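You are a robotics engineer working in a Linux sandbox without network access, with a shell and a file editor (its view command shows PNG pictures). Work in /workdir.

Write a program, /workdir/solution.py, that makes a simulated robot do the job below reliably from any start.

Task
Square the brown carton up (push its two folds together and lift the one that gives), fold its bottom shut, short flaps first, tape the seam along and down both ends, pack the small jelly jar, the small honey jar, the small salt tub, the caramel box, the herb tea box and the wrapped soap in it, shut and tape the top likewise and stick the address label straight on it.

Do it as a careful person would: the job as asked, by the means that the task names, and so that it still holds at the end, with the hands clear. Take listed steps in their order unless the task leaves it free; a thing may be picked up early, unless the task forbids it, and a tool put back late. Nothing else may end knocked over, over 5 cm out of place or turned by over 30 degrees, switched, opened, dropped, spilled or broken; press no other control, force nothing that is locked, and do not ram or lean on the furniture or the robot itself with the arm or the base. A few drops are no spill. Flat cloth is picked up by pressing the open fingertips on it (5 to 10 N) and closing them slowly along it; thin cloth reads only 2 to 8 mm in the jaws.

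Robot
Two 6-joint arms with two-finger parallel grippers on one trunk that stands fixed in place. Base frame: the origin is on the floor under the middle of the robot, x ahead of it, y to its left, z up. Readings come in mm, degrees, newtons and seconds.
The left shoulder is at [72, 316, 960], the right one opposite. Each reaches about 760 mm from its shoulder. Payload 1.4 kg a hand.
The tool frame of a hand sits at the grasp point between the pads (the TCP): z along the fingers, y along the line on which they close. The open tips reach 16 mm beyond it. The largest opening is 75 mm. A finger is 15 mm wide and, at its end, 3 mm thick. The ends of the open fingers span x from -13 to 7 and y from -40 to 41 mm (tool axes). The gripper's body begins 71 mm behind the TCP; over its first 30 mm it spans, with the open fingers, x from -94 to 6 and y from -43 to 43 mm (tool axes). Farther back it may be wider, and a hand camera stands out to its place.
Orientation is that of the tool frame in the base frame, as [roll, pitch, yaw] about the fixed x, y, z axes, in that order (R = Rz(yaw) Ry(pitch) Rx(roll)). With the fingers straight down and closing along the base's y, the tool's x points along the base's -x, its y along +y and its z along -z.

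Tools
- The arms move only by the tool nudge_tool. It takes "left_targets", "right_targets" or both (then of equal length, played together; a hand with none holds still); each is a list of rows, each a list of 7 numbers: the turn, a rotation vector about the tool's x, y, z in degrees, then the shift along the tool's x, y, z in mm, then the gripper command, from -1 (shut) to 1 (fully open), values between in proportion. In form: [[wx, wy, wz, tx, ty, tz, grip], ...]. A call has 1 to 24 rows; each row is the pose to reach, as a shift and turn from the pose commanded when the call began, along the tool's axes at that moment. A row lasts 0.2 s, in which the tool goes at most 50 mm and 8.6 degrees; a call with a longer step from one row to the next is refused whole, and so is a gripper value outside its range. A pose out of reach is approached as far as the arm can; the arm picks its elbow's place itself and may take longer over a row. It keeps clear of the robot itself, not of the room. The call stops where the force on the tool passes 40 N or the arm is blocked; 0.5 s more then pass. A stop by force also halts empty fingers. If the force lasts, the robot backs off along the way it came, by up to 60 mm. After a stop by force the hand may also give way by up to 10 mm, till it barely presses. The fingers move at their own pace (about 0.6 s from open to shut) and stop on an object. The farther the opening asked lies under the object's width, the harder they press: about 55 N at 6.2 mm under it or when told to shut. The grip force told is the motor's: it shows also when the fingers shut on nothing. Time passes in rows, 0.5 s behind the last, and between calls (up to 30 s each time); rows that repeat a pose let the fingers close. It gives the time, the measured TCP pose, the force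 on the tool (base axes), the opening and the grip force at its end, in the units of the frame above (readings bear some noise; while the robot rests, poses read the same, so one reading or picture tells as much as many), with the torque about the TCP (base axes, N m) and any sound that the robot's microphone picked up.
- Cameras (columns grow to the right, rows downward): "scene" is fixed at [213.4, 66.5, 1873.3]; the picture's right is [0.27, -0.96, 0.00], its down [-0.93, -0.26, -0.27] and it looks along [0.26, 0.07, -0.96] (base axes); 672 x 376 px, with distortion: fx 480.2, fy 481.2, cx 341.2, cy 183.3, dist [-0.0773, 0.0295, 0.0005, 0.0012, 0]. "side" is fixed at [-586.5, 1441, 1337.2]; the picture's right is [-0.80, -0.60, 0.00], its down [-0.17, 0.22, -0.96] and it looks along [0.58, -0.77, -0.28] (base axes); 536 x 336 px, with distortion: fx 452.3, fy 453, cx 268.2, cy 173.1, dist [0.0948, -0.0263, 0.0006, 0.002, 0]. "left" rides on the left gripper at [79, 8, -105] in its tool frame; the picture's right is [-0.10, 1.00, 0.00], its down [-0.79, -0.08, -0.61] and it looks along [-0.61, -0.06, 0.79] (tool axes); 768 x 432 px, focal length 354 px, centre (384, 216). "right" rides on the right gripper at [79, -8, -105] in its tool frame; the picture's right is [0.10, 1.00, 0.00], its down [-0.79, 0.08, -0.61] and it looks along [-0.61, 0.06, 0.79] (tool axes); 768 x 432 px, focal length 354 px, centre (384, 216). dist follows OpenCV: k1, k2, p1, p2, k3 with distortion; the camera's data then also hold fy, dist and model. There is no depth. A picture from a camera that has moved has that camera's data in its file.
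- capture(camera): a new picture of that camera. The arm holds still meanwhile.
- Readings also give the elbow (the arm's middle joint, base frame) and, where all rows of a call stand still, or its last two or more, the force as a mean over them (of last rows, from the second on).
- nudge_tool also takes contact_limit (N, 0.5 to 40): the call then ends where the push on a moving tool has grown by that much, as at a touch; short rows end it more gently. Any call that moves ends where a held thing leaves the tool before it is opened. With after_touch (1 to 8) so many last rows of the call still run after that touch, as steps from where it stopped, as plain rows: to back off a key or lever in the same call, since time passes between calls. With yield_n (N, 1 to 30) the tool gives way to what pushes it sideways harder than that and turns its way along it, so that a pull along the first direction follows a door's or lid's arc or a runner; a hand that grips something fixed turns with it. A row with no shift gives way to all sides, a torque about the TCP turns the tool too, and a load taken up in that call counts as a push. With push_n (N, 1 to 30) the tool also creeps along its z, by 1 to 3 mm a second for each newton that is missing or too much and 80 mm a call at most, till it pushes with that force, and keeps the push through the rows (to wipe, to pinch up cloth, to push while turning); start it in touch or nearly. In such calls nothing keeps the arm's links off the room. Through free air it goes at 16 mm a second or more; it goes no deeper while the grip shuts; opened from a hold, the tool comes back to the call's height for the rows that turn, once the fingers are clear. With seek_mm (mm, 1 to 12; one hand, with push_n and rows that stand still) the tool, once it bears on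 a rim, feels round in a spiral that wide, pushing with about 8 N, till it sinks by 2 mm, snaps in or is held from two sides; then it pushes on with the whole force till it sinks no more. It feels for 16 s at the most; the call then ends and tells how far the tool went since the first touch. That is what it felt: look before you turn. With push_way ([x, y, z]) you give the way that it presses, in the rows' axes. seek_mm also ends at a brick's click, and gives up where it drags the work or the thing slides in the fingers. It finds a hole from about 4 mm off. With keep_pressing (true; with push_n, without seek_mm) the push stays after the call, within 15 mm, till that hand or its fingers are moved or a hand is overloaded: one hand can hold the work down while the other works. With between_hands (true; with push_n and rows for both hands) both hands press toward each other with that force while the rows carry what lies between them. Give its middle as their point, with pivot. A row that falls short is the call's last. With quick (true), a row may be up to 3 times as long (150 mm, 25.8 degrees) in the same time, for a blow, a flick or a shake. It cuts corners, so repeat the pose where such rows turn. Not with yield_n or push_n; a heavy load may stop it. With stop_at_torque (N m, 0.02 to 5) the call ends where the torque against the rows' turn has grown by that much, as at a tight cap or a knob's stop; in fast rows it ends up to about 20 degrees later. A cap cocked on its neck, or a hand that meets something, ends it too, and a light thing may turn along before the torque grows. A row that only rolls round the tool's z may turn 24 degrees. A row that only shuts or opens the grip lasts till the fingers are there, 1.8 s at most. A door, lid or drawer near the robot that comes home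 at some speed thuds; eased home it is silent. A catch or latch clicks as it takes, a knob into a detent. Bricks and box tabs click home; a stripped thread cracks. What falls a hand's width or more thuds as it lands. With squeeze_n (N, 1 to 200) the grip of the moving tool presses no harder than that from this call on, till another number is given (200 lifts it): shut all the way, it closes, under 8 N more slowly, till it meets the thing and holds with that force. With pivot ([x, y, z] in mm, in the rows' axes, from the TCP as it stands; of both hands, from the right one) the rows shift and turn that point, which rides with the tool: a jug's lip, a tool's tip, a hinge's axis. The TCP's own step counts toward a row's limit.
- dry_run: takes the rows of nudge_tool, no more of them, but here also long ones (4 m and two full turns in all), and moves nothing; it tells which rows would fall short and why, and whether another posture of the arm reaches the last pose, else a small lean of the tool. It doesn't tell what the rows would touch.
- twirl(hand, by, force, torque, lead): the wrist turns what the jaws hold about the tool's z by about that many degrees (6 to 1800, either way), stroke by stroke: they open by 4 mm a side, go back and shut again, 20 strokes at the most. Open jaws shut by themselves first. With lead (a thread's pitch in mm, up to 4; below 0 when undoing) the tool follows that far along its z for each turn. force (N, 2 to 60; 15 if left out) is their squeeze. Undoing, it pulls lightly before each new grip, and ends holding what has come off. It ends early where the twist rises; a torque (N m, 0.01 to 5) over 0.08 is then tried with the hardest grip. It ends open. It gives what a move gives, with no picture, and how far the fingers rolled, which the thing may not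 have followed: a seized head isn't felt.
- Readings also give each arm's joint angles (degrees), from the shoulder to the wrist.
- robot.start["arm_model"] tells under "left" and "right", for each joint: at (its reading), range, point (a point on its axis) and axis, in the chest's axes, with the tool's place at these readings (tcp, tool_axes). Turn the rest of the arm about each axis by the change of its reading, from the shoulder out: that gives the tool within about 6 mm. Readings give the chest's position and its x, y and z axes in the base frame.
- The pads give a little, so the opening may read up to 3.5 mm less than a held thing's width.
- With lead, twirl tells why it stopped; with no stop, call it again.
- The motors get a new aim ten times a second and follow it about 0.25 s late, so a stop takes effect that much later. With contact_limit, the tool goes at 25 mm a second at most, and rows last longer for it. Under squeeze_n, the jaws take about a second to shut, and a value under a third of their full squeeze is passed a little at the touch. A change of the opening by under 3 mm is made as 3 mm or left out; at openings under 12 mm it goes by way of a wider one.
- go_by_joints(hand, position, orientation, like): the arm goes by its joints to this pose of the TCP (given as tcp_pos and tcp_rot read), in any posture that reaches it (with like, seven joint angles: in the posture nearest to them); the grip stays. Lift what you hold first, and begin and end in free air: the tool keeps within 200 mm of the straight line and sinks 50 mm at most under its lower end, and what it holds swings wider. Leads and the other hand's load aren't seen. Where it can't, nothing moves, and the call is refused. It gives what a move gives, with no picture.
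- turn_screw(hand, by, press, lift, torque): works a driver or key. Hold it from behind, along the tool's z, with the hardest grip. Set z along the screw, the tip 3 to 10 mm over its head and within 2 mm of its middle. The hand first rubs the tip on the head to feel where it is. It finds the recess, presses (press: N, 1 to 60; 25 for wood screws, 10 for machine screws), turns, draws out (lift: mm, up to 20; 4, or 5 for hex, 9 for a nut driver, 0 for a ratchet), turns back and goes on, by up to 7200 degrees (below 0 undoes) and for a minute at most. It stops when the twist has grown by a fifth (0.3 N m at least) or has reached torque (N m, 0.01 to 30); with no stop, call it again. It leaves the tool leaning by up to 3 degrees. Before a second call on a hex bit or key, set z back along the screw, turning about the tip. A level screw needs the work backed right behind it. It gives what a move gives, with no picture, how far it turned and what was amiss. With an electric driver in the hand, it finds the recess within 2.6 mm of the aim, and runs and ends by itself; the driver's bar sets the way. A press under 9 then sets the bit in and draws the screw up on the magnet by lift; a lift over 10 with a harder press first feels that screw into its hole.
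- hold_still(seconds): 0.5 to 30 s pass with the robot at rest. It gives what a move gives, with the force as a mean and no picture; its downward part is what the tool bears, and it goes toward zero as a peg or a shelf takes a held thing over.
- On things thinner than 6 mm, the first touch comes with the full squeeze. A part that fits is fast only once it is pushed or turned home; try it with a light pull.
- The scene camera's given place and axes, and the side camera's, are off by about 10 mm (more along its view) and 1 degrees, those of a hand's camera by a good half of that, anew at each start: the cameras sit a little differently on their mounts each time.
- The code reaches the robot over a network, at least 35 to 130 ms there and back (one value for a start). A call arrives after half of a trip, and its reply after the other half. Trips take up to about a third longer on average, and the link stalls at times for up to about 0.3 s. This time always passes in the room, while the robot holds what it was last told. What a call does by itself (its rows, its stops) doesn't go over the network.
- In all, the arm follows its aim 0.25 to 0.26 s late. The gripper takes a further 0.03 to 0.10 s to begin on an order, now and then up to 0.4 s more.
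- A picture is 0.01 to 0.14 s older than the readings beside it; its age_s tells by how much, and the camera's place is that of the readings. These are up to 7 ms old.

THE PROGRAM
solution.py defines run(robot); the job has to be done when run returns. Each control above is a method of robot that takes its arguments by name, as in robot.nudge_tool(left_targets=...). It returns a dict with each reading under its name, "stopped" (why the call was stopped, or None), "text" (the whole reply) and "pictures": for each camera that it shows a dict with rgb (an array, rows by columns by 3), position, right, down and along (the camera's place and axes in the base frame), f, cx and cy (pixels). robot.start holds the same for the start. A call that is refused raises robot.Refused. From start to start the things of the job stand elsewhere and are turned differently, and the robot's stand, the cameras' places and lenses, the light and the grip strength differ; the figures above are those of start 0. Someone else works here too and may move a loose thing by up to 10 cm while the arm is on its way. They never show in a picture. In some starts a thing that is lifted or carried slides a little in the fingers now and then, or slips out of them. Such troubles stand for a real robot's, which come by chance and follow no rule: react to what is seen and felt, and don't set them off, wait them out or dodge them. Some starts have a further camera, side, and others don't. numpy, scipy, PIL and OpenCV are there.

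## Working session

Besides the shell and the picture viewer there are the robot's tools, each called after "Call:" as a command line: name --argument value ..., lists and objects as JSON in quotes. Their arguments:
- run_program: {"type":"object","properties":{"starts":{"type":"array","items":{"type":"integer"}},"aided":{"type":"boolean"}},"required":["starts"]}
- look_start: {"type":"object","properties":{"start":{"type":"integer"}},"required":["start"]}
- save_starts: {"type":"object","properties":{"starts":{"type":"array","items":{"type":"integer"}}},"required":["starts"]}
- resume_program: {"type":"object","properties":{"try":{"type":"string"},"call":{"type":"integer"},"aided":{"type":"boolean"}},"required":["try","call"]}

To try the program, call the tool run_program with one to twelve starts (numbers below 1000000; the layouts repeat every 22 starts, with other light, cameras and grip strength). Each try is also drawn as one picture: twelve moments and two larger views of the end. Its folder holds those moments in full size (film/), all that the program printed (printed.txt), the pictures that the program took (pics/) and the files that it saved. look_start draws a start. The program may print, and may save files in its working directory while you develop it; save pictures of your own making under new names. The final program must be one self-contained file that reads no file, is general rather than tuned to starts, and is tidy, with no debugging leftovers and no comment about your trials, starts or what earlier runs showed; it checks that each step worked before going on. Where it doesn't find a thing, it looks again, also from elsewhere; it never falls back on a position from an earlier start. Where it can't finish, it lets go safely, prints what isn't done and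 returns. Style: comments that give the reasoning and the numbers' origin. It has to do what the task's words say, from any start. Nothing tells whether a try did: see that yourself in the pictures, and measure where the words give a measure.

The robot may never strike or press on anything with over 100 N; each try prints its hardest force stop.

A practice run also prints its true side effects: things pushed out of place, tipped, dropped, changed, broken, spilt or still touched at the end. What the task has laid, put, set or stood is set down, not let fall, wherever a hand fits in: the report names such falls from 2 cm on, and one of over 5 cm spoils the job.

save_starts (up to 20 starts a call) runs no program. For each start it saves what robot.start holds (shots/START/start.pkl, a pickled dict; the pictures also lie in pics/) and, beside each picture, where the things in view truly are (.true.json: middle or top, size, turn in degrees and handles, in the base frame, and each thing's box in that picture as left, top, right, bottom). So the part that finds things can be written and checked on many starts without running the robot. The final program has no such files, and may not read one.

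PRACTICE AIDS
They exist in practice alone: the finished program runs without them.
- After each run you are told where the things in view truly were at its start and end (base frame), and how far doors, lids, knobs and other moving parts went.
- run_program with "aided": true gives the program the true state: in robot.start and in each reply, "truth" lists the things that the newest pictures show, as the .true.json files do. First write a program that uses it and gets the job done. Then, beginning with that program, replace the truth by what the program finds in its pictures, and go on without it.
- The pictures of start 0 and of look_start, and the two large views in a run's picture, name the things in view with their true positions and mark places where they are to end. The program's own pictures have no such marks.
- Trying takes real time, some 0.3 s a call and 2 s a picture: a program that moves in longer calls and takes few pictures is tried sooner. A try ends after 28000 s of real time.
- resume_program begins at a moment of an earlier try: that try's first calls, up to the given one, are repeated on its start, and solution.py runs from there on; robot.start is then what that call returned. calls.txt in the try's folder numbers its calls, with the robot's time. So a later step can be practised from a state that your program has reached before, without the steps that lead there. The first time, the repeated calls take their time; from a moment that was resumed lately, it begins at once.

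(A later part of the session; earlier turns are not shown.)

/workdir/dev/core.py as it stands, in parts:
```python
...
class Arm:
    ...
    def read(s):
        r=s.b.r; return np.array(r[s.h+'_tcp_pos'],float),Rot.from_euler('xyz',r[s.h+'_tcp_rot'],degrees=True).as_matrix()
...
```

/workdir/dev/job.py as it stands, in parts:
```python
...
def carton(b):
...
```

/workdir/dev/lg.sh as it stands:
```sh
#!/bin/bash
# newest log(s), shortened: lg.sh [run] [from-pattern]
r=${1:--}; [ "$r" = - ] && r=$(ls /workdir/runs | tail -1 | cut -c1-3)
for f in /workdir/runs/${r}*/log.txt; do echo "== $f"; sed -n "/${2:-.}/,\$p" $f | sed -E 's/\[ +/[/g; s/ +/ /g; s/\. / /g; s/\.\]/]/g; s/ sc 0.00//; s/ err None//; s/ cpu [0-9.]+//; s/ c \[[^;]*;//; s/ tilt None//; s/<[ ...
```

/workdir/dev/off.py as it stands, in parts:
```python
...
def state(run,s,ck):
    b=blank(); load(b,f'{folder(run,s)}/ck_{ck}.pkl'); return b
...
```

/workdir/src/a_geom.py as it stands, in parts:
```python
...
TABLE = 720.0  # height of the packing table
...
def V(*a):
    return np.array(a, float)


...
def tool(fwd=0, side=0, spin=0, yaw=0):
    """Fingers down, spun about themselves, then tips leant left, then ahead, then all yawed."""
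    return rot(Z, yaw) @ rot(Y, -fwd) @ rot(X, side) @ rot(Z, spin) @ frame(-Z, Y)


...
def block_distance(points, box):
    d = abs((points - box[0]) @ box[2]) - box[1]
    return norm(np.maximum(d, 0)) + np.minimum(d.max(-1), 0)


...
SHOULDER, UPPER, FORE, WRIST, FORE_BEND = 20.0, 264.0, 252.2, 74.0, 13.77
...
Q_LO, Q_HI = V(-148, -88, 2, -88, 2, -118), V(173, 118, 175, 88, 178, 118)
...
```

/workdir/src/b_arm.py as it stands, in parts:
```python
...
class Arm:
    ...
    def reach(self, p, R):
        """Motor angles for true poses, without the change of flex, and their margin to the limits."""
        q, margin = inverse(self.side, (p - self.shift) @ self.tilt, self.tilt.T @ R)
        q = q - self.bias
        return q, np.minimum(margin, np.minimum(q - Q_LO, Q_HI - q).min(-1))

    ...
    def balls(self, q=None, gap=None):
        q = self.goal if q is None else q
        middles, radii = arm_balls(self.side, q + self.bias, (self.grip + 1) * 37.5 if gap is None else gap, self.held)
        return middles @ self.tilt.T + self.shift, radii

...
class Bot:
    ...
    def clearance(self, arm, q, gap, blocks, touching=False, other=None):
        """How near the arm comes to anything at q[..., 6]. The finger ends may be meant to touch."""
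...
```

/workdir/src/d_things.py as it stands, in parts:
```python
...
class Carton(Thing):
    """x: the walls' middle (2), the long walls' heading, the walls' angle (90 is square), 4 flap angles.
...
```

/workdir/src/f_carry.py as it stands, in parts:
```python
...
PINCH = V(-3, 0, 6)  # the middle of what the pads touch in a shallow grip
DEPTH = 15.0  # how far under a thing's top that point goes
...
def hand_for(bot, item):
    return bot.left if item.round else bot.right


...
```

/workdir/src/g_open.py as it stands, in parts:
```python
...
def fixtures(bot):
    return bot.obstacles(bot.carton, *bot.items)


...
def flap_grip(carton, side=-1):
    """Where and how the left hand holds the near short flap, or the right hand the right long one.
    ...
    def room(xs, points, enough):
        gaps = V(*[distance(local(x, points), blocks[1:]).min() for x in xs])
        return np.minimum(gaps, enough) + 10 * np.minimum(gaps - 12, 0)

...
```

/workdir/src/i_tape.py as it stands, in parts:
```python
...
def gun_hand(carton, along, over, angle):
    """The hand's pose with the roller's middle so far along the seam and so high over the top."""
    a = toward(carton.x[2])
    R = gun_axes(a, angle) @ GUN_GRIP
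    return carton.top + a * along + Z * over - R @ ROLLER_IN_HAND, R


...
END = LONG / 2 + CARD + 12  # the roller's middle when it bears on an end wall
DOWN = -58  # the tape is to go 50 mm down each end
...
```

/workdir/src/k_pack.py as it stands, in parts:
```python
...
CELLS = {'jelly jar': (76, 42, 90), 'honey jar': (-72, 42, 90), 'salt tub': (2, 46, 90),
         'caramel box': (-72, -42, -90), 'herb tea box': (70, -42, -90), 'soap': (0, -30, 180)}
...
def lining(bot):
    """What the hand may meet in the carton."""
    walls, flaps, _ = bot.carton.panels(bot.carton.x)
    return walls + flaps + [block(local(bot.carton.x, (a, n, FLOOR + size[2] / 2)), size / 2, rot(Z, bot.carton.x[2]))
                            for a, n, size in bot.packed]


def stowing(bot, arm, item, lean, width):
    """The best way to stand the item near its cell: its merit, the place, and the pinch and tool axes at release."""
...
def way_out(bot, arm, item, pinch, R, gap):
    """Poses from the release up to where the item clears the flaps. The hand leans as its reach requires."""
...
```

```bash
cd /workdir; dev/lg.sh
```

```text
== /workdir/runs/085_start1/log.txt
restored /workdir/runs/084_start1/ck_end.key
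CKPT end call 358 t 475
CKPT pack call 358 t 475
 dq [1.2 -0.9 2.3 -2.8 0.6 1.1]
#359 t477 go | l [435 283 826] e[-1 -2 -1] f[-0.2 0.6 1.1] g75
 saw jelly jar [436 285 1] moved 0 sup 0.91/71 sc 0.26 err [-2.6 -0.8 0 ] 
#361 t479 take | l [435 285 757] e[-2 -1 0] f[-0.3 0.4 -2 ] g75
#362 t481 take | l [433 285 755] e[-3 0 -2] f[-0.2 0.4 -1.1] g51
#363 t482 take | l [434 286 834] e[-2 1 -3] f[0.6 0.5 3.8] g51
 stow jelly jar 36 [76 40 90 -19 0 0]
#364 t487 go | l [502 5 965] e[-2 -1 -1] f[1 -0.6 -1.6] g51
 stow jelly jar 36 [76 40 90 -19 0 0]
 saw carton [448 10 -31 92 3 2 5 3] moved 1 sup 0.81/259 cin [450, 6, 728] yaw 147.0; lb=90 bt=1 ft=-0 lt=0 rt=1 bw=92 lw=88
 stow jelly jar 37 [76 40 90 -19 0 0]
#368 t492 stow | l [522 13 771] e[0 1 -1] f[0.7 -0 -0.3] g51
 short -1 gap 51.4
#369 t493 stow | l [528 9 774] e[5 -2 3] f[0 0.3 -0.3] g61
#370 t496 stow | l [503 7 968] e[0 0 2] f[-0.8 0.2 0.1] g61
 ITEMS cin [450.0, 6.0, 728.0] jelly[74 43 30] t0
#372 t500 go | l [548 367 832] e[3 2 4] f[0.3 0.2 -2.3] g75
 saw honey jar [542 364 14] moved 2 sup 0.92/77 sc 0.19 err [-3.2 -0.3 0 ] 
#374 t502 take | l [544 365 759] e[0 2 2] f[0.2 0.2 -2.6] g75
#375 t504 take | l [541 365 755] e[-3 1 -2] f[0.1 0.2 -1.5] g52
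#376 t505 take | l [541 365 832] e[-2 1 -5] f[-0.2 0.3 3.6] g52
 stow honey jar 37 [-70 42 90 14 -6 0]
#377 t510 go | l [422 51 966] e[0 -1 -1] f[-0 -0.6 0.3] g52
 stow honey jar 37 [-70 42 90 14 -6 0]
 saw carton [447 13 -31 92 2 5 9 -2] moved 3 sup 0.81/253 cin [450, 6, 728] yaw 147.0; rb=90 bt=1 ft=-0 lt=0 rt=1 bw=92 rw=88
 stow honey jar 37 [-72 42 100 16 -6 0]
#381 t515 stow | l [415 75 770] e[1 1 -1] f[-0.4 0.1 -1.9] g52
 short -1 gap 51.5
#382 t517 stow | l [414 75 771] e[0 1 0] f[-0.3 0.1 -2.2] g62
#383 t519 stow | l [423 49 964] e[1 1 -2] f[0.1 -0 0.5] g62
 ITEMS cin [450.0, 6.0, 728.0] jelly[74 43 30] t0 honey[-70 42 30] t0
#385 t524 go | l [522 496 828] e[-1 1 3] f[0.2 0.7 -1.6] g75
 saw salt tub [522 497 -5] moved 2 sup 0.88/67 sc 0.42 err [-3.2 0.8 0 ] 
#387 t526 take | l [523 499 758] e[1 2 3] f[0.2 0.8 -2.5] g75
#388 t527 take | l [521 499 755] e[-1 3 0] f[0.1 0.5 -1.7] g50
#389 t529 take | l [520 498 832] e[-1 1 -3] f[-0.1 -0.3 2.7] g50
 stow salt tub 36 [2 42 110 -0.5 -6 4 ]
 dq [0.2 -2.1 3.9 -3.3 -0.2 0.2]
#390 t533 go | l [450 31 967] e[-2 1 0] f[-0.4 -0.4 -2.2] g50
 stow salt tub 36 [2 42 110 -0.5 -6 4 ]
 saw carton [447 12 -32 93 3 4 11 -7] moved 1 sup 0.75/266 cin [450, 6, 728] yaw 147.0; bt=1 ft=-0 lt=0 rt=1 bw=92 lw=88 rw=88
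 stow salt tub 36 [2 42 110 -0.5 -6 4 ]
#394 t538 stow | l [468 43 771] e[0 -1 1] f[0.8 0.8 -2.4] g50
 short 1 gap 50.3
#395 t539 stow | l [468 44 769] e[0 1 -1] f[0.4 0.6 -1.8] g59
#396 t542 stow | l [455 31 964] e[1 0 -2] f[0 0 1.2] g59
 ITEMS cin [450.0, 6.0, 728.0] jelly[73 43 30] t0 salt [-3 45 26] t0 honey[-70 41 30] t0
#398 t544 go | l [307 233 986] e[1 0 -1] f[-0.4 -0.3 1.7] g75
#399 t548 go | r [531 -392 828] e[2 -2 2] f[0.2 -0.4 -1.5] g75
 saw caramel box [525 -395 73] moved 6 sup 0.87/61 sc 0.11 err [0.2 1.6 -1.3] 
#401 t550 take | r [526 -396 757] e[-1 0 1] f[0.1 -0.4 -2.6] g75
#402 t552 take | r [523 -396 753] e[-4 0 -2] f[-0.3 -0.3 -1 ] g51
#403 t554 take | r [523 -396 831] e[-3 0 -4] f[-0.4 -0.2 3.7] g51
 stow caramel box 37 [-72 -40 -90 18 2 0]
#404 t558 go | r [388 14 962] e[-2 0 -2] f[-0.1 0.4 -1.4] g51
 stow caramel box 37 [-72 -40 -90 18 2 0]
 saw carton [446 8 -33 93 5 2 3 1] moved 4 sup 0.85/290 cin [450, 6, 728] yaw 147.0; rb=90 bt=1 ft=-0 lt=0 rt=1 bw=92 rw=88
 stow caramel box 37 [-72 -42 -90 16 6 2]
#408 t563 stow | r [374 11 772] e[-1 0 1] f[-0.5 0 -2.3] g51
 short 1 gap 51.3
#409 t564 stow | r [374 11 772] e[-1 0 1] f[-0.5 -0 -2.4] g61
#410 t567 stow | r [390 16 965] e[1 1 -1] f[0.2 0 0.5] g61
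 ITEMS cin [450.0, 6.0, 728.0] jelly[73 44 30] t0 salt [-4 45 26] t0 caram[-74 -40 29] t0 honey[-71 40 30] t0
#412 t571 go | r [420 -370 831] e[-1 -1 2] f[-0.3 -0.4 -3.2] g75
 saw herb tea box [420 -369 2] moved 1 sup 0.93/80 sc 0.43 err [0.8 4.2 1.3] 
#414 t573 take | r [418 -370 761] e[-2 -1 2] f[-0.2 -0.4 -3.5] g75
#415 t575 take | r [416 -369 758] e[-3 -1 -1] f[-0.2 -0.3 -2.2] g49
#416 t577 take | r [417 -371 838] e[-3 -2 -1] f[0.4 -0.1 3.3] g49
 stow herb tea box 37 [68 -38 -90 -13.5 -2 0 ]
#417 t580 go | r [471 -47 969] e[-1 0 1] f[1.2 -0.5 -2.8] g49
 stow herb tea box 37 [68 -38 -90 -13.5 -2 0 ]
 saw carton [446 7 -32 93 3 4 2 4] moved 1 sup 0.81/262 cin [450, 6, 728] yaw 147.0; lb=90 bt=1 ft=-0 lt=0 rt=1 bw=92 lw=88
 stow herb tea box 37 [70 -40 -90 -13.5 0 0 ]
#421 t586 stow | r [475 -60 773] e[0 -1 1] f[0.6 -0.2 -2.7] g49
 short 1 gap 48.7
#422 t587 stow | r [477 -58 773] e[2 1 1] f[0.1 -0.4 -2.4] g59
#423 t589 stow | r [472 -48 965] e[-1 -1 -2] f[-0.3 -0.1 1.8] g59
 ITEMS cin [450.0, 6.0, 728.0] herb [65 -41 31] t0 jelly[73 44 30] t0 salt [-4 45 26] t0 caram[-74 -40 29] t0 honey[-71 40 30] t0
#425 t593 go | r [421 -457 798] e[0 0 -1] f[-0 0.3 -0.3] g75
 saw soap [422 -457 64] moved 0 sup 0.97/70 sc 0.52 err [2.5 4.5 0.4] 
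#427 t595 take | r [420 -457 730] e[-1 -1 1] f[0.1 -0.3 -3.6] g75
#428 t598 take | r [420 -456 727] e[-2 1 -2] f[-0.1 -0.3 -2.5] g42
#429 t600 take | r [419 -456 807] e[-3 1 -2] f[0.2 0.5 2.5] g42
 stow soap 16 [0 -26 180 0 0 0]
#430 t605 go | r [443 12 935] e[1 0 2] f[0.6 0.2 -2.2] g42
 stow soap 16 [0 -26 180 0 0 0]
 saw carton [446 7 -33 93 7 1 2 3] moved 0 sup 0.86/287 cin [450, 6, 728] yaw 147.0; bt=1 ft=-0 lt=0 rt=1 bw=92 lw=88 rw=88
 stow soap 16 [0 -26 180 0 0 0]
#434 t610 stow | r [430 -14 742] e[-2 0 5] f[0.3 0.6 -3.9] g42
 short 5 gap 41.8
#435 t611 stow | r [432 -13 743] e[0 2 6] f[0.1 0.3 -3.9] g51
#436 t614 stow | r [441 13 930] e[-1 1 -3] f[-0.1 -0.3 1.5] g51
 ITEMS cin [448.0, 3.0, 728.0] herb [66 -40 31] t0 jelly[72 45 30] t0 salt [-3 46 26] t0 caram[-74 -40 29] t0 honey[-71 42 30] t0 soap[-9 -26 13] t0
#438 t617 go | r [305 -232 988] e[-1 1 2] f[0.3 0.4 -0.4] g75
CKPT end call 438 t 617
```

```bash
cd /workdir; cat src/h_fold.py src/i_tape.py
```

```text
# =====================================================================================
# Folding the four flaps that are on top. The empty carton slides at under 1 N, so one hand
# always takes up what the other pushes. Flaps spring back to about 0.6 of how far they went,
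# which is why each is held until the next one lies over it.
# =====================================================================================
TORQUE = {'a': 0.27, 'n': 0.4}  # N m that bend a short and a long flap


def crease(carton, key):
    """The middle of a flap's crease, the way out of the carton there, and the way along the crease."""
    middle, half, axes = carton.panels(carton.x)[0][FLAPS.index(key)]
    run, up, out = axes.T
    return middle + up * half[1] - out * CARD / 2, out, run


def on_flap(carton, key, angle, radius, over=4, along=0):
    hinge, out, run = crease(carton, key)
    return hinge + radius * (Z * cosd(angle) - out * sind(angle)) + over * (out * cosd(angle) + Z * sind(angle)) + along * run


def slope(out, R):
    """How far the hand's outline leans over a flap that it pushes inward, from the vertical."""
    roots = grid((-80, 2), (-26, 26), [-66]) @ R.T
    return np.degrees(np.arctan2(-roots @ out, roots[:, 2]).max())


def plough(carton, key, R, angle, along=0):
    """The fingertip's place and push with which the hand's outline holds a flap's edge at this angle."""
    out = crease(carton, key)[1]
    lean = max(slope(out, R), angle)
    radius = FLAP * cosd(lean - angle) if lean > angle else FLAP - 17
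    return (on_flap(carton, key, angle, FLAP, along=along) - 17 * (Z * cosd(lean) - out * sind(lean)),
            -(out * cosd(lean) + Z * sind(lean)) * TORQUE[key[0]] * 1000 / radius)


def astride(carton, lean, twist=0):
    """Tool axes that close across the left long flap, which is bent in by `twist`, with the tips leant ahead."""
    _, out, run = crease(carton, 'n+')
    return frame((out * sind(twist) - Z * cosd(twist)) * cosd(lean) + run * sind(lean), out * cosd(twist) + Z * sind(twist))


def inner_tip(gap):
    return TIP - Y * (max(gap, 4) / 2 + 1.5)


def lift(bot, *arms, height=90):
    plans = {}
    for arm in arms:
        p, R = arm.aim
        plans[arm] = arm.plan([(p + Z * height, arm.reaching(R, p + Z * height), None, 0 * X)], step=30)
    bot.play(plans)


def pusher(arm, carton, key, along, tilt, az, camera):
    """Tool axes, given against the seam's heading, for a push from over this flap's edge to where it lies flat."""
    return arm.reaching(leaning(tilt, carton.x[2] + az, carton.x[2] + camera), on_flap(carton, key, 0, 95, 22, along),
                        on_flap(carton, key, 90, 57, 0, along), point=TIP)


def press_down(bot, arm, height, point=TIP, most=15):
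    """Bears on harder until the point, which is aimed lower, is down at this height. Tells whether it presses there."""
    for _ in range(5):
        if arm.at(point)[2] > height:
            bot.creep(arm, [(None,) * 4], point, most=most)
    return arm.at(point)[2] <= height and arm.felt(point)[2] < -2


def fold_far(bot):
    """The right hand ploughs the far flap in while the left one holds the near flap.

    The flap's corner rubs on a long flap until it has wedged the walls square. In the empty
    carton it is overbent, so that it rests low enough to keep them so.
    """
    L, R, carton = bot.left, bot.right, bot.carton
    deepest = 118 if carton.state == 'on flaps' else 104
    for _ in range(3):
        hover(bot, carton, lambda: {R: (on_flap(carton, 'a+', 0, 120, 35), pusher(R, carton, 'a+', 0, 40, 55, -96))}, -1, TIP)
        A = R.aim[1]
        bot.move(R, plough(carton, 'a+', A, -12)[0] + Z * 3, A, point=TIP, step=25)
        bot.creep(R, [(p, None, None, f * min(0.8, 0.3 + angle / 30)) for angle in np.linspace(0, deepest, 10)
                      for p, f in [plough(carton, 'a+', A, angle)]],
                  answer=lambda push: L.plan([(None, None, None, -0.7 * push * LEVEL)], rows=1))
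        down = press_down(bot, R, carton.top[2] - 6)
        st(bot)
        bot.play({R: R.plan([(plough(carton, 'a+', A, 70)[0] + Z * 5, None, None, 0 * X), (hook(carton, A)[0] + Z * 30,)],
                            TIP, rows=2), L: L.plan([(None, None, None, 0 * X)], rows=3)})
        if down:
            return carton.expect(far=0.6 * deepest - 8)
    raise Failed('the far flap did not fold')


def hook(carton, R):
    """The right fingertip's place and push as a backstop over the far crease."""
    hinge, out, _ = crease(carton, 'a+')
    lean = slope(out, R)
    return hinge + 3 * out + 2 * Z - 20 * (Z * cosd(lean) - out * sind(lean)), -3 * (out + Z * np.tan(np.radians(lean)))


def fold_near(bot):
    """The left hand stands astride the left long flap and sweeps the near flap down with its inner finger.

    The push is level and the hand nearly upright at first: a hand that leans into its push ducks and jams.
    It ends leaning and near the crease, so that its palm stays behind the end of the long flap.
    """
    L, R, carton = bot.left, bot.right, bot.carton
    hinge, out, run = crease(carton, 'a-')
    hinge, tip = hinge + 14 * run, inner_tip(75)
    bot.move(L, grip=0)
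    lift(bot, L, height=50)
    bot.move(L, hinge + out * 20 + Z * 100, astride(carton, 15), 1, point=tip, by_joints=True)
    stop, hold = hook(carton, R.aim[1])
    bot.play({L: L.plan([(hinge + out * 14 + Z * 56,)], tip, rows=3), R: R.plan([(stop, None, None, 0.2 * hold)], TIP, rows=3)})
    # Inward and up from the crease (mm), lean, push inward and down (N):
    steps = ((0, 56, 15, 2, 0), (14, 55, 15, 3.3, 0), (30, 51, 15, 3.5, .8), (42, 46, 15, 3.3, 1.5), (47, 36, 21, 3, 2.5),
             (48, 25, 28, 2.5, 3.5), (47, 15, 35, 1.5, 5), (44, 8, 41, .5, 6.5), (41, 3, 46, 0, 7))
    bot.creep(L, [(hinge - out * d + Z * h, astride(carton, lean), None, -out * level - Z * down)
                  for d, h, lean, level, down in steps], tip,
              answer=lambda push: R.plan([(None, None, None, hold * np.clip(-push @ out / 3.3, 0.2, 1.5))], TIP, rows=1))
    down = press_down(bot, L, hinge[2] + 9, tip)  # the leaning finger's heel is 7 mm under its middle
    st(bot)
    bot.play({R: R.plan([(stop + Z * 30, None, None, 0 * X), (on_flap(carton, 'a+', 45, 60, 6),)], TIP, rows=2)})
    bot.creep(R, [(on_flap(carton, 'a+', angle, 60), None, None, -4 * Z * (angle > 70)) for angle in (62, 76, 88, 97)])
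    down &= press_down(bot, R, hinge[2] + 3)
    carton.expect(near=90, far=90)
    st(bot)
    if not down:
        raise Failed('the short flaps did not fold')


def twist_left(bot):
    """The left hand shuts on the left long flap and twists it in, until it keeps the short ones down by itself."""
    L, R, carton = bot.left, bot.right, bot.carton
    hinge, out, run = crease(carton, 'a-')
    spot, push, rows = hinge - out * 41 + Z * 3, Z * L.pushing[2], []
    for gap, across, twist in ((62, 30, 3), (50, 44, 6), (40, 55, 8), (40, 55, 8), (33, 58, 16), (27, 61, 24), (20, 65, 32),
                               (13, 68, 41), (7, 70, 49), (0, 70, 57)):
        rows += L.plan([(spot + run * across, astride(carton, 46, twist), opening(gap), push)], inner_tip(gap), rows=1)
    bot.play({L: rows})
    st(bot)
    carton.expect(left=57)
    lift(bot, R)
    bot.move(L, spot + run * 70, astride(carton, 46, 33), point=inner_tip(0))
    carton.expect(left=33, far=86)
    if not 1 < L.gap < 12:
        raise Failed('the long flap is not in the fingers')


def fold_long(bot):
    """Folds the right long flap against the left hand's hold, then the left one."""
    L, R, carton = bot.left, bot.right, bot.carton
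    A, held_at, placed = pusher(R, carton, 'n-', 40, 20, 10, -146), L.pose(), carton.x.copy()
    bot.go(R, plough(carton, 'n-', A, 0, 40)[0] + Z * 35 + crease(carton, 'n-')[1] * 12, A, -1, point=TIP)
    hinge, out, run = crease(carton, 'n-')
    bot.move(R, hinge + run * 40 + out * 18 + Z * 60, point=TIP, step=25)

    def ways():
        # Inward and up from the crease (mm), push inward and down (N):
        for d, h, level, down in ((-8, 60, 2, 1), (3, 59, 4.5, 2.5), (16, 56, 5.5, 3.5), (29, 51, 6, 4), (41, 42, 5.5, 5),
                                  (50, 30, 4.5, 6.5), (55, 17, 3, 7.5), (57, 6, 1.5, 9), (57, 2, 0, 12)):
            p, B = L.pose()  # the carton goes with the hand that holds it
            turn = rotvec(B @ held_at[1].T)[2]
            carton.x[:3] = (p + rot(Z, turn) @ (placed[:3] - held_at[0])) * LEVEL + Z * (placed[2] + turn)
            hinge, out, run = crease(carton, 'n-')
            yield hinge + run * 40 - out * d + Z * h, None, None, -out * level - Z * down

    # The left hand answers as if it reached to where the push is: that takes up its torque too.
    bot.creep(R, ways(), most=16, answer=lambda push: L.plan([(None, None, None, -0.85 * push * LEVEL)],
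                                                             (R.at(TIP) - L.aim[0]) @ L.aim[1], rows=1))
    st(bot)
    carton.expect(right=92, left=28)
    bot.move(L, grip=opening(25), force=0 * X, rows=3)
    bot.move(L, L.aim[0] - L.aim[1][:, 2] * 70)
    A = pusher(L, carton, 'n+', -50, 50, 11, -158)
    bot.go(L, plough(carton, 'n+', A, 28, -50)[0] + Z * 35 + crease(carton, 'n+')[1] * 8, A, -1, point=TIP)
    bot.creep(L, [(p, None, None, f * np.clip((angle - 20) / 30, 0, 0.8)) for angle in (18, 32, 46, 60, 73, 85, 92)
                  for p, f in [plough(carton, 'n+', A, angle, -50)]])
    st(bot)
    down = max(arm.at(TIP)[2] for arm in bot.arms) < carton.top[2] + 14
    lift(bot, L, R)
    carton.expect(left=51, right=51, far=88, near=88)
    if not down:
        raise Failed('the long flaps did not fold')


def fold(bot):
    fold_far(bot)
    fold_near(bot)
    twist_left(bot)
    follow(bot, bot.carton, None)
    fold_long(bot)
    watch(bot, *bot.arms)
    follow(bot, bot.carton, None, *bot.arms)
# =====================================================================================
# Taping. The gun's axes: u from the handle to the roller, v toward the blade, w up as it lies.
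# =====================================================================================
# The hand takes the handle from above with its camera toward the roller, leaning 20 degrees to clear the roll.
GUN_GRIP, GUN_GRIP_AT = frame(V(sind(20), 0, -cosd(20)), -Y), V(45, 0, -6)
ROLLER = V(235, -33, 0)
ROLLER_IN_HAND = (ROLLER - GUN_GRIP_AT) @ GUN_GRIP


def gun_axes(a, angle):
    """The gun upright, to be drawn along -a, with its handle `angle` over the level."""
    u, v = a * cosd(angle) - Z * sind(angle), a * sind(angle) + Z * cosd(angle)
    return np.c_[u, v, np.cross(u, v)]


def gun_hand(carton, along, over, angle):
    """The hand's pose with the roller's middle so far along the seam and so high over the top."""
    a = toward(carton.x[2])
    R = gun_axes(a, angle) @ GUN_GRIP
    return carton.top + a * along + Z * over - R @ ROLLER_IN_HAND, R


def gun_grip(x, grip=(GUN_GRIP_AT, GUN_GRIP)):
    """The hand's pose on the gun as it lies at x."""
    return local(x, grip[0] + Z * Gun.AXIS), rot(Z, x[2]) @ grip[1]


def seize_gun(bot, grip):
    R, gun = bot.right, bot.gun
    for _ in range(4):
        p, A = gun_grip(gun.x, grip)
        bot.go(R, p + Z * 90, R.reaching(A, p + Z * 90), 1)
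        if follow(bot, gun, None, R) > 20:
            continue
        p, A = gun_grip(gun.x, grip)
        if R.reach(p, A)[1] < -3:
            return False
        bot.play({R: R.plan([(p + Z * 35, A), (p + Z * 12,), (p,)], step=20)})
        if R.pose()[0][2] < p[2] + 8:
            bot.play({R: R.plan([(None, None, -1)], rows=6)}, squeeze_n=200)
            if 18 < R.gap < 28:
                balls = V(*[(u, 0, 0, 15) for u in (-50, -25, 0, 25, 50)], *[(*V(133, 25, 0) + c, 28) for c in ring(30, 0, 6)],
                          (235, -33, -16, 14), (235, -33, 16, 14), (195, -15, 0, 26), (90, -20, -24, 18), (140, -28, -24, 14))
                R.held = np.c_[(balls[:, :3] - grip[0]) @ grip[1], balls[:, 3]]
                R.load = 4.3, (V(105, 10, 0) - grip[0]) @ grip[1]
                bot.move(R, p + Z * 45, step=15)
                if R.gap > 18:
                    bot.things.remove(gun)
                    return True
                R.load = R.held = None
        bot.play({R: R.plan([(None, None, 1), (p + Z * 45,)])})
    raise Failed('the tape gun could not be picked up')


def lay_gun(bot, x, grip):
    R, (p, A) = bot.right, gun_grip(x, grip)
    if norm(R.aim[0] - p) > 150:
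        bot.go(R, p + Z * 100, R.reaching(A, p + Z * 100))
    bot.play({R: R.plan([(p + Z * 40, A), (p + Z * 15,), (p + Z * 2,)], step=20)})
    R.load = R.held = None
    bot.move(R, p, rows=2)
    bot.move(R, grip=1)
    bot.play({R: R.plan([(p + Z * 40,), (p + Z * 90, R.reaching(A, p + Z * 90))], step=25)})
    bot.gun.x = x
    bot.things.append(bot.gun)


def rate_gun(bot, xs, grip):
    """The merit of these places of the gun for a grip: the hand's room and reach."""
    ps, As = (V(*part) for part in zip(*[gun_grip(x, grip) for x in xs]))
    return bot.rate(bot.right, ps[:, None] + V(0 * Z, 45 * Z), As[:, None], 75, bot.obstacles(bot.gun), room=10)


def shift_gun(bot, goal):
    """Moves the gun with the camera toward the handle's end. That grip is of no use for taping, but reaches farther."""
    grips = [(V(u, 0, -6), frame(V(sind(lean), 0, -cosd(lean)), Y)) for u in (42, 20, 0) for lean in (20, 30, 40)]
    for _ in range(3):
        grip = max(grips, key=lambda g: rate_gun(bot, (bot.gun.x, goal), g).min() + 0.1 * g[0][0])
        clear_for(bot, bot.right, [gun_grip(x, grip) for x in (bot.gun.x, goal)])
        if seize_gun(bot, grip):
            return lay_gun(bot, goal, grip)
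    raise Failed('the tape gun is out of reach')


def handy_place(bot):
    """The place nearest to the gun's own where the taping grip reaches it. The wrist's roll is what limits it."""
    xs = bot.gun.x + grid(np.arange(-140, 21, 10), np.arange(-60, 61, 15), np.arange(0, 46, 5))
    rim_points = V(*[local(x, np.r_[grid((-55, 0, 55), (-12, 12), [30]), ring(55, 30) + V(133, 22, 0), [(245, -45, 30)]]) for x in xs])
    room = np.minimum(distance(rim_points, bot.obstacles(bot.gun)).min(1), distance(rim_points, work_zone(bot)[2:]).min(1) - 10)
    merit = np.minimum(rate_gun(bot, xs, (GUN_GRIP_AT, GUN_GRIP)), 17) * 3 + np.minimum(room, 15) \
        - 0.05 * norm((xs - bot.gun.x) * V(1, 1, 3))
    return xs[merit.argmax()]


def take_gun(bot):
    R, gun = bot.right, bot.gun
    for _ in range(3):
        if min(R.reach(p + Z * rise, A)[1] for p, A in [gun_grip(gun.x)] for rise in (0, 45)) < 2:
            bot.gun_home = gun.x.copy() if bot.gun_home is None else bot.gun_home
            shift_gun(bot, handy_place(bot))
        if seize_gun(bot, (GUN_GRIP_AT, GUN_GRIP)):
            return lift(bot, R, height=60)
    raise Failed('the tape gun is out of reach')


def put_gun(bot):
    lay_gun(bot, bot.gun.x, (GUN_GRIP_AT, GUN_GRIP))


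def beside_gun(bot, spots, Rs, gap, force, strokes):
    """Of all these places for the left fingertips and tool axes, the pair that leaves the gun most room.

    strokes: the gun's poses with their pushes. The controller minds the arms as commanded, that is, bent by their pushes.
    """
    L, R = bot.arms
    a = toward(bot.carton.x[2])
    qs = [R.reach(*gun_hand(bot.carton, *pose))[0] for pose, _ in strokes]
    bent = [arm_balls(1, q + R.deflection(q, (a * push[0] + Z * push[1], ROLLER_IN_HAND)), 24) for q, (_, push) in zip(qs, strokes)]
    spots, Rs = np.repeat(spots, len(Rs), 0), np.tile(Rs, (len(spots), 1, 1))
    merit = bot.rate(L, (spots - Rs @ TIP)[:, None] + V(0 * Z, 40 * Z), Rs[:, None], gap, bot.obstacles(bot.carton),
                     other=[np.concatenate(part) for part in zip(*map(R.balls, qs))])
    merit += -20 * Rs[:, 2, 2] - 6 * np.arange(len(spots)) / len(spots)

    def apart(i):
        q = L.reach(spots[i] - Rs[i] @ TIP, Rs[i])[0]
        middles, radii = arm_balls(-1, q + L.deflection(q, (-force * Z, TIP)), gap)
        return min((norm(middles[:, None] - m) - radii[:, None] - r).min() for m, r in bent)

    best = max(merit.argsort()[-60:], key=lambda i: merit[i] + min(apart(i), 45))
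    LOG('beside', merit[best], apart(best), spots[best], Rs[best][:, 2])
    return spots[best], Rs[best]


def hold_shut(bot):
    """The left fingertips press one long flap each down, near the near end, and come together as the flaps sink."""
    L, carton = bot.left, bot.carton
    az = carton.x[2]
    Rs = V(*[frame(toward(az + skew) * sind(lean) - Z * cosd(lean), toward(az + skew + 90))
             for skew in (0, -15, 15, -30) for lean in (20, 30, 40, 50)])
    spot, A = beside_gun(bot, carton.top - toward(az) * V([60], [75]), Rs, 50, 20,
                         (((END - 16, 12, 80), (0, -11)), ((45, 12, 85), (0, -11))))
    bot.go(L, spot + Z * 70, A, 1, point=TIP)
    bot.play({L: L.plan([(spot + Z * height, None, opening(gap), -Z * force) for height, gap, force in
                         ((40, 75, 2), (28, 72, 7), (18, 65, 10), (10, 55, 13), (3, 48, 16), (0, 44, 20))], TIP, rows=2)})
    carton.expect(left=90, right=90, far=90, near=90)
    if L.at(TIP)[2] > spot[2] + 10:
        raise Failed('the long flaps do not lie flat')


def roller(bot):
    """Where the roller's middle is: along the seam, to its left, and over the top."""
    return (bot.right.at(ROLLER_IN_HAND) - bot.carton.top) @ rot(Z, bot.carton.x[2])


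def swing(bot, *poses):
    """Takes the roller through free air by way of these poses: along the seam, over the top, the handle's angle."""
    L, R = bot.arms
    plans = {R: R.plan([(p + A @ ROLLER_IN_HAND, A, None, 0 * X) for pose in poses for p, A in [gun_hand(bot.carton, *pose)]],
                       ROLLER_IN_HAND, step=15)}
    bot.play({**plans, L: L.plan([(None, None, None, Z * L.pushing[2])], TIP, rows=2)})


def guide(bot, pose, push):
    """Takes the roller to a pose with a push (along the seam, up). Tells its error."""
    L, R, a = bot.left, bot.right, toward(bot.carton.x[2])
    p, A = gun_hand(bot.carton, *pose)

    def answer(force):  # the left hand takes most of the level push, which would tip the carton
        return L.plan([(None, None, None, Z * L.pushing[2] - 0.7 * force * LEVEL)], TIP, rows=2)

    bot.creep(R, [(p + A @ ROLLER_IN_HAND, A, None, a * push[0] + Z * push[1])], ROLLER_IN_HAND,
              answer if L.pushing[2] < -5 else None, most=20, rows=2, rolling=norm(push) > 2, slack=4)
    return roller(bot) - V(pose[0], 0, pose[1])


def roll(bot, path, push, cut=0):
    """Lands the roller on a face, presses it along a path of poses and lifts it off. Tells how much deeper the face lay.

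    On so soft an arm one newton throws the roller 15 mm, so it touches before it pushes, and rounds no edge while it does.
    With `cut`, the handle is tilted on by so much at the end, which sets the blade on the tape.
    """
    path, inward, bot.heard = V(*path), np.r_[unit(V(*push)), 0], ''
    poses = [pose for old, new in zip(path, path[1:]) for pose in
             np.linspace(old, new, 2 + int(norm((new - old) * V(1, 1, 2)) / 21))[1:]]
    poses += [path[-1] + Z * cut * share for share in (0.5, 1) if cut]
    for strength in (1, 1.1, 1.25):
        for depth, force in ((-8, 0), (4, 0.3), (4, 0.3), (0, 0.3 * norm(V(*push))), (0, 0.6 * norm(V(*push)))):
            guide(bot, path[0] + inward * depth, inward * force)
        for pose in [path[0]] + poses:
            error = guide(bot, pose, V(*push) * strength)
            if norm(error) > 24:
                break
        swing(bot, pose, pose - inward * 10)
        if norm(error) <= 24 and 'rip' in bot.heard:
            return error[::2] @ inward[:2]
        swing(bot, pose - inward * 25, path[0] - inward * 25)
    raise Failed('the tape did not take')


def brace(bot):
    """The left hand presses on the top, clear of the gun, so that the carton stands the push on its near wall."""
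    L, carton = bot.left, bot.carton
    _, a, n, _ = carton.placed(carton.x)
    Rs = V(*[leaning(tilt, carton.x[2] + az, carton.x[2] + camera) for tilt in (20, 30, 40) for az in (-80, -60, -40, -20, 0)
             for camera in range(90, 271, 30)])
    spot, A = beside_gun(bot, carton.top + grid((0, 10), (20, 0, 40), [0]) @ V(n, a, Z), Rs, 0, 18,
                         (((-END, -16, 38), (0, 0)), ((-END, -16, 38), (10, 0)), ((-END, DOWN, 60), (0, 0))))
    bot.go(L, spot + Z * 35, A, -1, point=TIP)
    bot.play({L: L.plan([(spot, None, None, -2 * Z), (None, None, None, -18 * Z)], TIP, rows=3)})


END = LONG / 2 + CARD + 12  # the roller's middle when it bears on an end wall
DOWN = -58  # the tape is to go 50 mm down each end


def tape(bot):
    """Draws one strip up the far wall, along the seam and down the near wall, and cuts it there.

    Tape comes off the roll, with a rip, only where the roller presses: with 14 N on the springy flaps, 8 N on a wall.
    """
    L, R, carton = bot.left, bot.right, bot.carton
    hold_shut(bot)
    st(bot)
    bot.go(R, *gun_hand(carton, END + 20, 25, 65))
    swing(bot, (END + 18, -30, 80), (END + 18, DOWN, 96))
    deeper = roll(bot, ((END, DOWN, 96), (END, -6, 90)), (-8, 0))
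    carton.x[:2] -= toward(carton.x[2])[:2] * np.clip(deeper, -8, 8)
    gt(bot)
    swing(bot, (END + 8, 18, 86), (END - 12, 24, 84))
    roll(bot, ((99, 12, 82), (60, 12, 82)), (0, -11))
    gt(bot)
    lift(bot, L, height=50)
    rest(bot, L)
    roll(bot, ((62, 12, 78), (0, 12, 65), (-50, 12, 52), (-100, 12, 45)), (0, -15))
    gt(bot)


def tape_near(bot):
    L = bot.left
    swing(bot, (-END + 4, 23, 42), (-END - 12, 14, 40), (-END - 12, -16, 38))
    brace(bot)
    gt(bot)
    roll(bot, ((-END, -16, 38), (-END, DOWN, 38)), (9, 0), cut=22)
    gt(bot)
    swing(bot, (-END - 28, DOWN + 10, 52))
    lift(bot, L, height=50)
    rest(bot, L)
```

```bash
cd /workdir; cat > /tmp/t9.py <<'E'
exec(open('/workdir/dev/off.py').read())
b=state(85,1,'end'); L,R=b.arms; blocks=fixtures(b)
print('edge',b.edge)
def mc(arm,pose,gap):
    q,m=arm.reach(*pose); M=np.minimum(q-Q_LO,Q_HI-q); M[2]=min(M[2],q[2]-FORE_BEND-20)
    mid,rad=arm.balls(q,gap); dm=(block_distance(mid,b.room[0])-rad).min(); dt=(mid[:,2]-TABLE-rad).min()
    return f'J{M.argmin()+1}:{m:3.0f}/m{dm:3.0f}/t{dt:3.0f}'
for az in (-25,-33,-41):
  for x in (450,480,510):
    for y in (-40,0,30):
      c=Carton((x,y,az,90,0,0,0,0),'upright')
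      print(x,y,az,'Lflap',mc(L,flap_grip(c),20),'Rflap',mc(R,flap_grip(c,1),20),'far',mc(R,gun_hand(c,END,DOWN,96),24),'near',mc(R,gun_hand(c,-END,DOWN,38),24),'near0',mc(R,gun_hand(c,-END-12,14,40),24),'cut',mc(R,gun_hand(c,-END-28,DOWN,60),24))
E
export OMP_NUM_THREADS=1 OPENBLAS_NUM_THREADS=1; python3 /tmp/t9.py
```

```text
edge 346.61807760236275
450 -40 -25 Lflap J6: 18/m105/t156 Rflap J4:  7/m 87/t159 far J5: 32/m 92/t174 near J3: 24/m-17/t154 near0 J3: 32/m 40/t229 cut J3: 27/m 22/t179
450 0 -25 Lflap J6: 24/m108/t156 Rflap J4:  4/m 81/t159 far J5: 36/m 90/t174 near J4: 32/m-17/t154 near0 J3: 41/m 40/t229 cut J3: 35/m 22/t179
450 30 -25 Lflap J6: 30/m109/t156 Rflap J4:  1/m 74/t159 far J3: 38/m 88/t174 near J4: 35/m-17/t154 near0 J3: 48/m 40/t229 cut J3: 42/m 22/t179
480 -40 -25 Lflap J6: 21/m 99/t156 Rflap J4: -1/m 74/t159 far J3: 27/m 81/t174 near J3: 25/m-14/t154 near0 J3: 32/m 51/t229 cut J3: 29/m 51/t179
480 0 -25 Lflap J6: 27/m102/t156 Rflap J4: -6/m 63/t159 far J3: 25/m 79/t174 near J4: 31/m-14/t154 near0 J3: 41/m 51/t229 cut J3: 37/m 51/t179
480 30 -25 Lflap J6: 32/m104/t156 Rflap J3:-23/m 46/t158 far J3: 23/m 77/t174 near J4: 34/m-14/t154 near0 J3: 48/m 51/t229 cut J3: 44/m 51/t179
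510 -40 -25 Lflap J6: 23/m 93/t156 Rflap J3:-26/m 45/t157 far J3:  6/m 64/t174 near J4: 26/m 12/t154 near0 J3: 34/m 67/t229 cut J3: 32/m 70/t179
510 0 -25 Lflap J6: 29/m 96/t156 Rflap J3:-38/m 45/t153 far J3:  4/m 62/t174 near J4: 31/m 12/t154 near0 J3: 42/m 67/t229 cut J3: 40/m 70/t179
510 30 -25 Lflap J4: 30/m 98/t156 Rflap J3:-49/m 44/t150 far J3: -1/m 57/t174 near J4: 34/m 12/t154 near0 J3: 49/m 67/t229 cut J3: 47/m 70/t179
450 -40 -33 Lflap J6: 31/m101/t156 Rflap J4: 12/m 93/t159 far J5: 38/m100/t174 near J4: 35/m-14/t154 near0 J3: 43/m 40/t229 cut J3: 36/m 20/t179
450 0 -33 Lflap J4: 32/m104/t156 Rflap J4: 10/m 88/t159 far J5: 42/m 99/t174 near J4: 40/m-14/t154 near0 J5: 46/m 40/t229 cut J3: 45/m 20/t179
450 30 -33 Lflap J4: 30/m105/t156 Rflap J4:  8/m 83/t159 far J5: 45/m 98/t174 near J4: 43/m-14/t154 near0 J5: 45/m 40/t229 cut J3: 53/m 20/t179
480 -40 -33 Lflap J4: 28/m 94/t156 Rflap J4:  5/m 82/t159 far J5: 38/m 92/t174 near J4: 34/m -4/t154 near0 J3: 44/m 52/t229 cut J3: 38/m 49/t179
480 0 -33 Lflap J4: 27/m 98/t156 Rflap J4:  3/m 75/t159 far J3: 42/m 91/t174 near J4: 39/m -4/t154 near0 J5: 50/m 52/t229 cut J3: 47/m 49/t179
480 30 -33 Lflap J4: 25/m 99/t156 Rflap J4: -1/m 67/t159 far J3: 40/m 90/t174 near J4: 42/m -4/t154 near0 J5: 50/m 52/t229 cut J3: 54/m 49/t179
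510 -40 -33 Lflap J4: 22/m 86/t156 Rflap J4: -5/m 65/t159 far J3: 29/m 82/t174 near J4: 33/m 22/t154 near0 J3: 45/m 72/t229 cut J3: 41/m 75/t179
510 0 -33 Lflap J4: 21/m 90/t156 Rflap J3:-22/m 46/t158 far J3: 28/m 81/t174 near J4: 38/m 22/t154 near0 J5: 54/m 72/t229 cut J3: 50/m 75/t179
510 30 -33 Lflap J4: 20/m 92/t156 Rflap J3:-34/m 45/t155 far J3: 26/m 79/t174 near J4: 42/m 22/t154 near0 J5: 53/m 72/t229 cut J4: 57/m 75/t179
450 -40 -41 Lflap J4: 24/m 96/t156 Rflap J4: 16/m 97/t159 far J5: 44/m106/t174 near J5: 40/m-13/t154 near0 J5: 40/m 41/t229 cut J3: 46/m 22/t179
450 0 -41 Lflap J4: 23/m 99/t156 Rflap J4: 15/m 93/t159 far J5: 49/m106/t174 near J5: 39/m-13/t154 near0 J5: 39/m 41/t229 cut J5: 53/m 22/t179
450 30 -41 Lflap J4: 21/m100/t156 Rflap J4: 13/m 89/t159 far J5: 52/m105/t174 near J5: 39/m-13/t154 near0 J5: 39/m 41/t229 cut J5: 52/m 22/t179
480 -40 -41 Lflap J4: 18/m 88/t156 Rflap J4: 11/m 89/t159 far J5: 44/m101/t174 near J4: 42/m 12/t154 near0 J5: 44/m 55/t229 cut J3: 48/m 52/t179
480 0 -41 Lflap J4: 17/m 91/t156 Rflap J4:  9/m 83/t159 far J5: 48/m100/t174 near J5: 43/m 12/t154 near0 J5: 43/m 55/t229 cut J5: 57/m 52/t179
480 30 -41 Lflap J4: 16/m 93/t156 Rflap J4:  6/m 77/t159 far J5: 51/m 98/t174 near J5: 42/m 12/t154 near0 J5: 43/m 55/t229 cut J5: 56/m 52/t179
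510 -40 -41 Lflap J4: 11/m 78/t156 Rflap J4:  4/m 76/t159 far J5: 44/m 93/t174 near J4: 41/m 26/t154 near0 J5: 48/m 76/t229 cut J3: 51/m 79/t179
510 0 -41 Lflap J4: 11/m 82/t156 Rflap J4: -0/m 68/t159 far J3: 44/m 92/t174 near J4: 47/m 26/t154 near0 J5: 47/m 76/t229 cut J4: 60/m 79/t179
510 30 -41 Lflap J4: 10/m 84/t156 Rflap J3:-10/m 54/t159 far J3: 42/m 91/t174 near J5: 46/m 26/t154 near0 J5: 46/m 76/t229 cut J5: 60/m 79/t179
```

```bash
cd /workdir; cat > /tmp/t7.py <<'E'
exec(open('/workdir/dev/off.py').read())
b=state(84,1,'end'); b.carton.x[3:]=90,0,0,0,0
for place in ((470,-10,-40),(490,-20,-37),(490,10,-37),(510,-20,-33),(510,20,-33)):
  b.carton.x[:3]=place; b.packed=[]; o=''
  for name in CELLS:
    item=[i for i in b.items if i.name==name][0]; arm=hand_for(b,item); res=[]
    for lean in (-10,0,10,20):
        m,c,p,R=stowing(b,arm,item,lean,item.size[1]); q,mg=arm.reach(p-R@PINCH,R)
        cl=b.clearance(arm,q,item.size[1]+10,lining(b),False,((),())); res.append((m,lean,c,p,R))
    m,lean,c,p,R=max(res,key=lambda r:r[0])
    arm.held=V((*(PINCH+tool(lean).T@Z*(27+DEPTH-item.size[2])),27))
    W=way_out(b,arm,item,p,R,item.size[1]+10)
    o+=f' {name[:3]} {m:.0f} {c.astype(int)} '+str(np.min([(int(arm.reach(p-R@PINCH,R)[1]),int(b.clearance(arm,arm.reach(p-R@PINCH,R)[0],item.size[1]+10,lining(b),False,((),())))) for p,R in W],0))
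    arm.held=None; b.packed.append((*c,item.size))
  print(place,o)
E
export OMP_NUM_THREADS=1 OPENBLAS_NUM_THREADS=1; python3 /tmp/t7.py
```

```text
(470, -10, -40)  jel 37 [76 42] [16  4] hon 36 [-68  44] [10  5] sal 33 [ 6 44] [16  5] car 37 [-72 -42] [16  4] her 38 [ 70 -42] [14  4] soa 18 [  0 -26] [15 -2]
(490, -20, -37)  jel 37 [76 42] [14  4] hon 34 [-60  40] [11  7] sal 28 [18 46] [15  6] car 37 [-72 -42] [15  4] her 38 [ 70 -42] [15  4] soa 19 [  2 -26] [16 -1]
(490, 10, -37)  jel 37 [76 42] [15  4] hon 36 [-70  44] [12  7] sal 35 [ 4 46] [17  5] car 37 [-72 -40] [17  7] her 38 [ 70 -42] [16  2] soa 19 [  4 -24] [12 -3]
(510, -20, -33)  jel 37 [76 42] [15  4] hon 32 [-48  44] [11  2] sal 8 [14 44] [13 -8] car 37 [-72 -40] [14  7] her 38 [ 70 -42] [15  2] soa 16 [  4 -22] [14 -3]
(510, 20, -33)  jel 37 [76 42] [15  4] hon 35 [-58  44] [11  3] sal 29 [10 44] [15  6] car 35 [-72 -42] [14  2] her 36 [ 70 -42] [15  2] soa 14 [ -2 -28] [15 -7]
```

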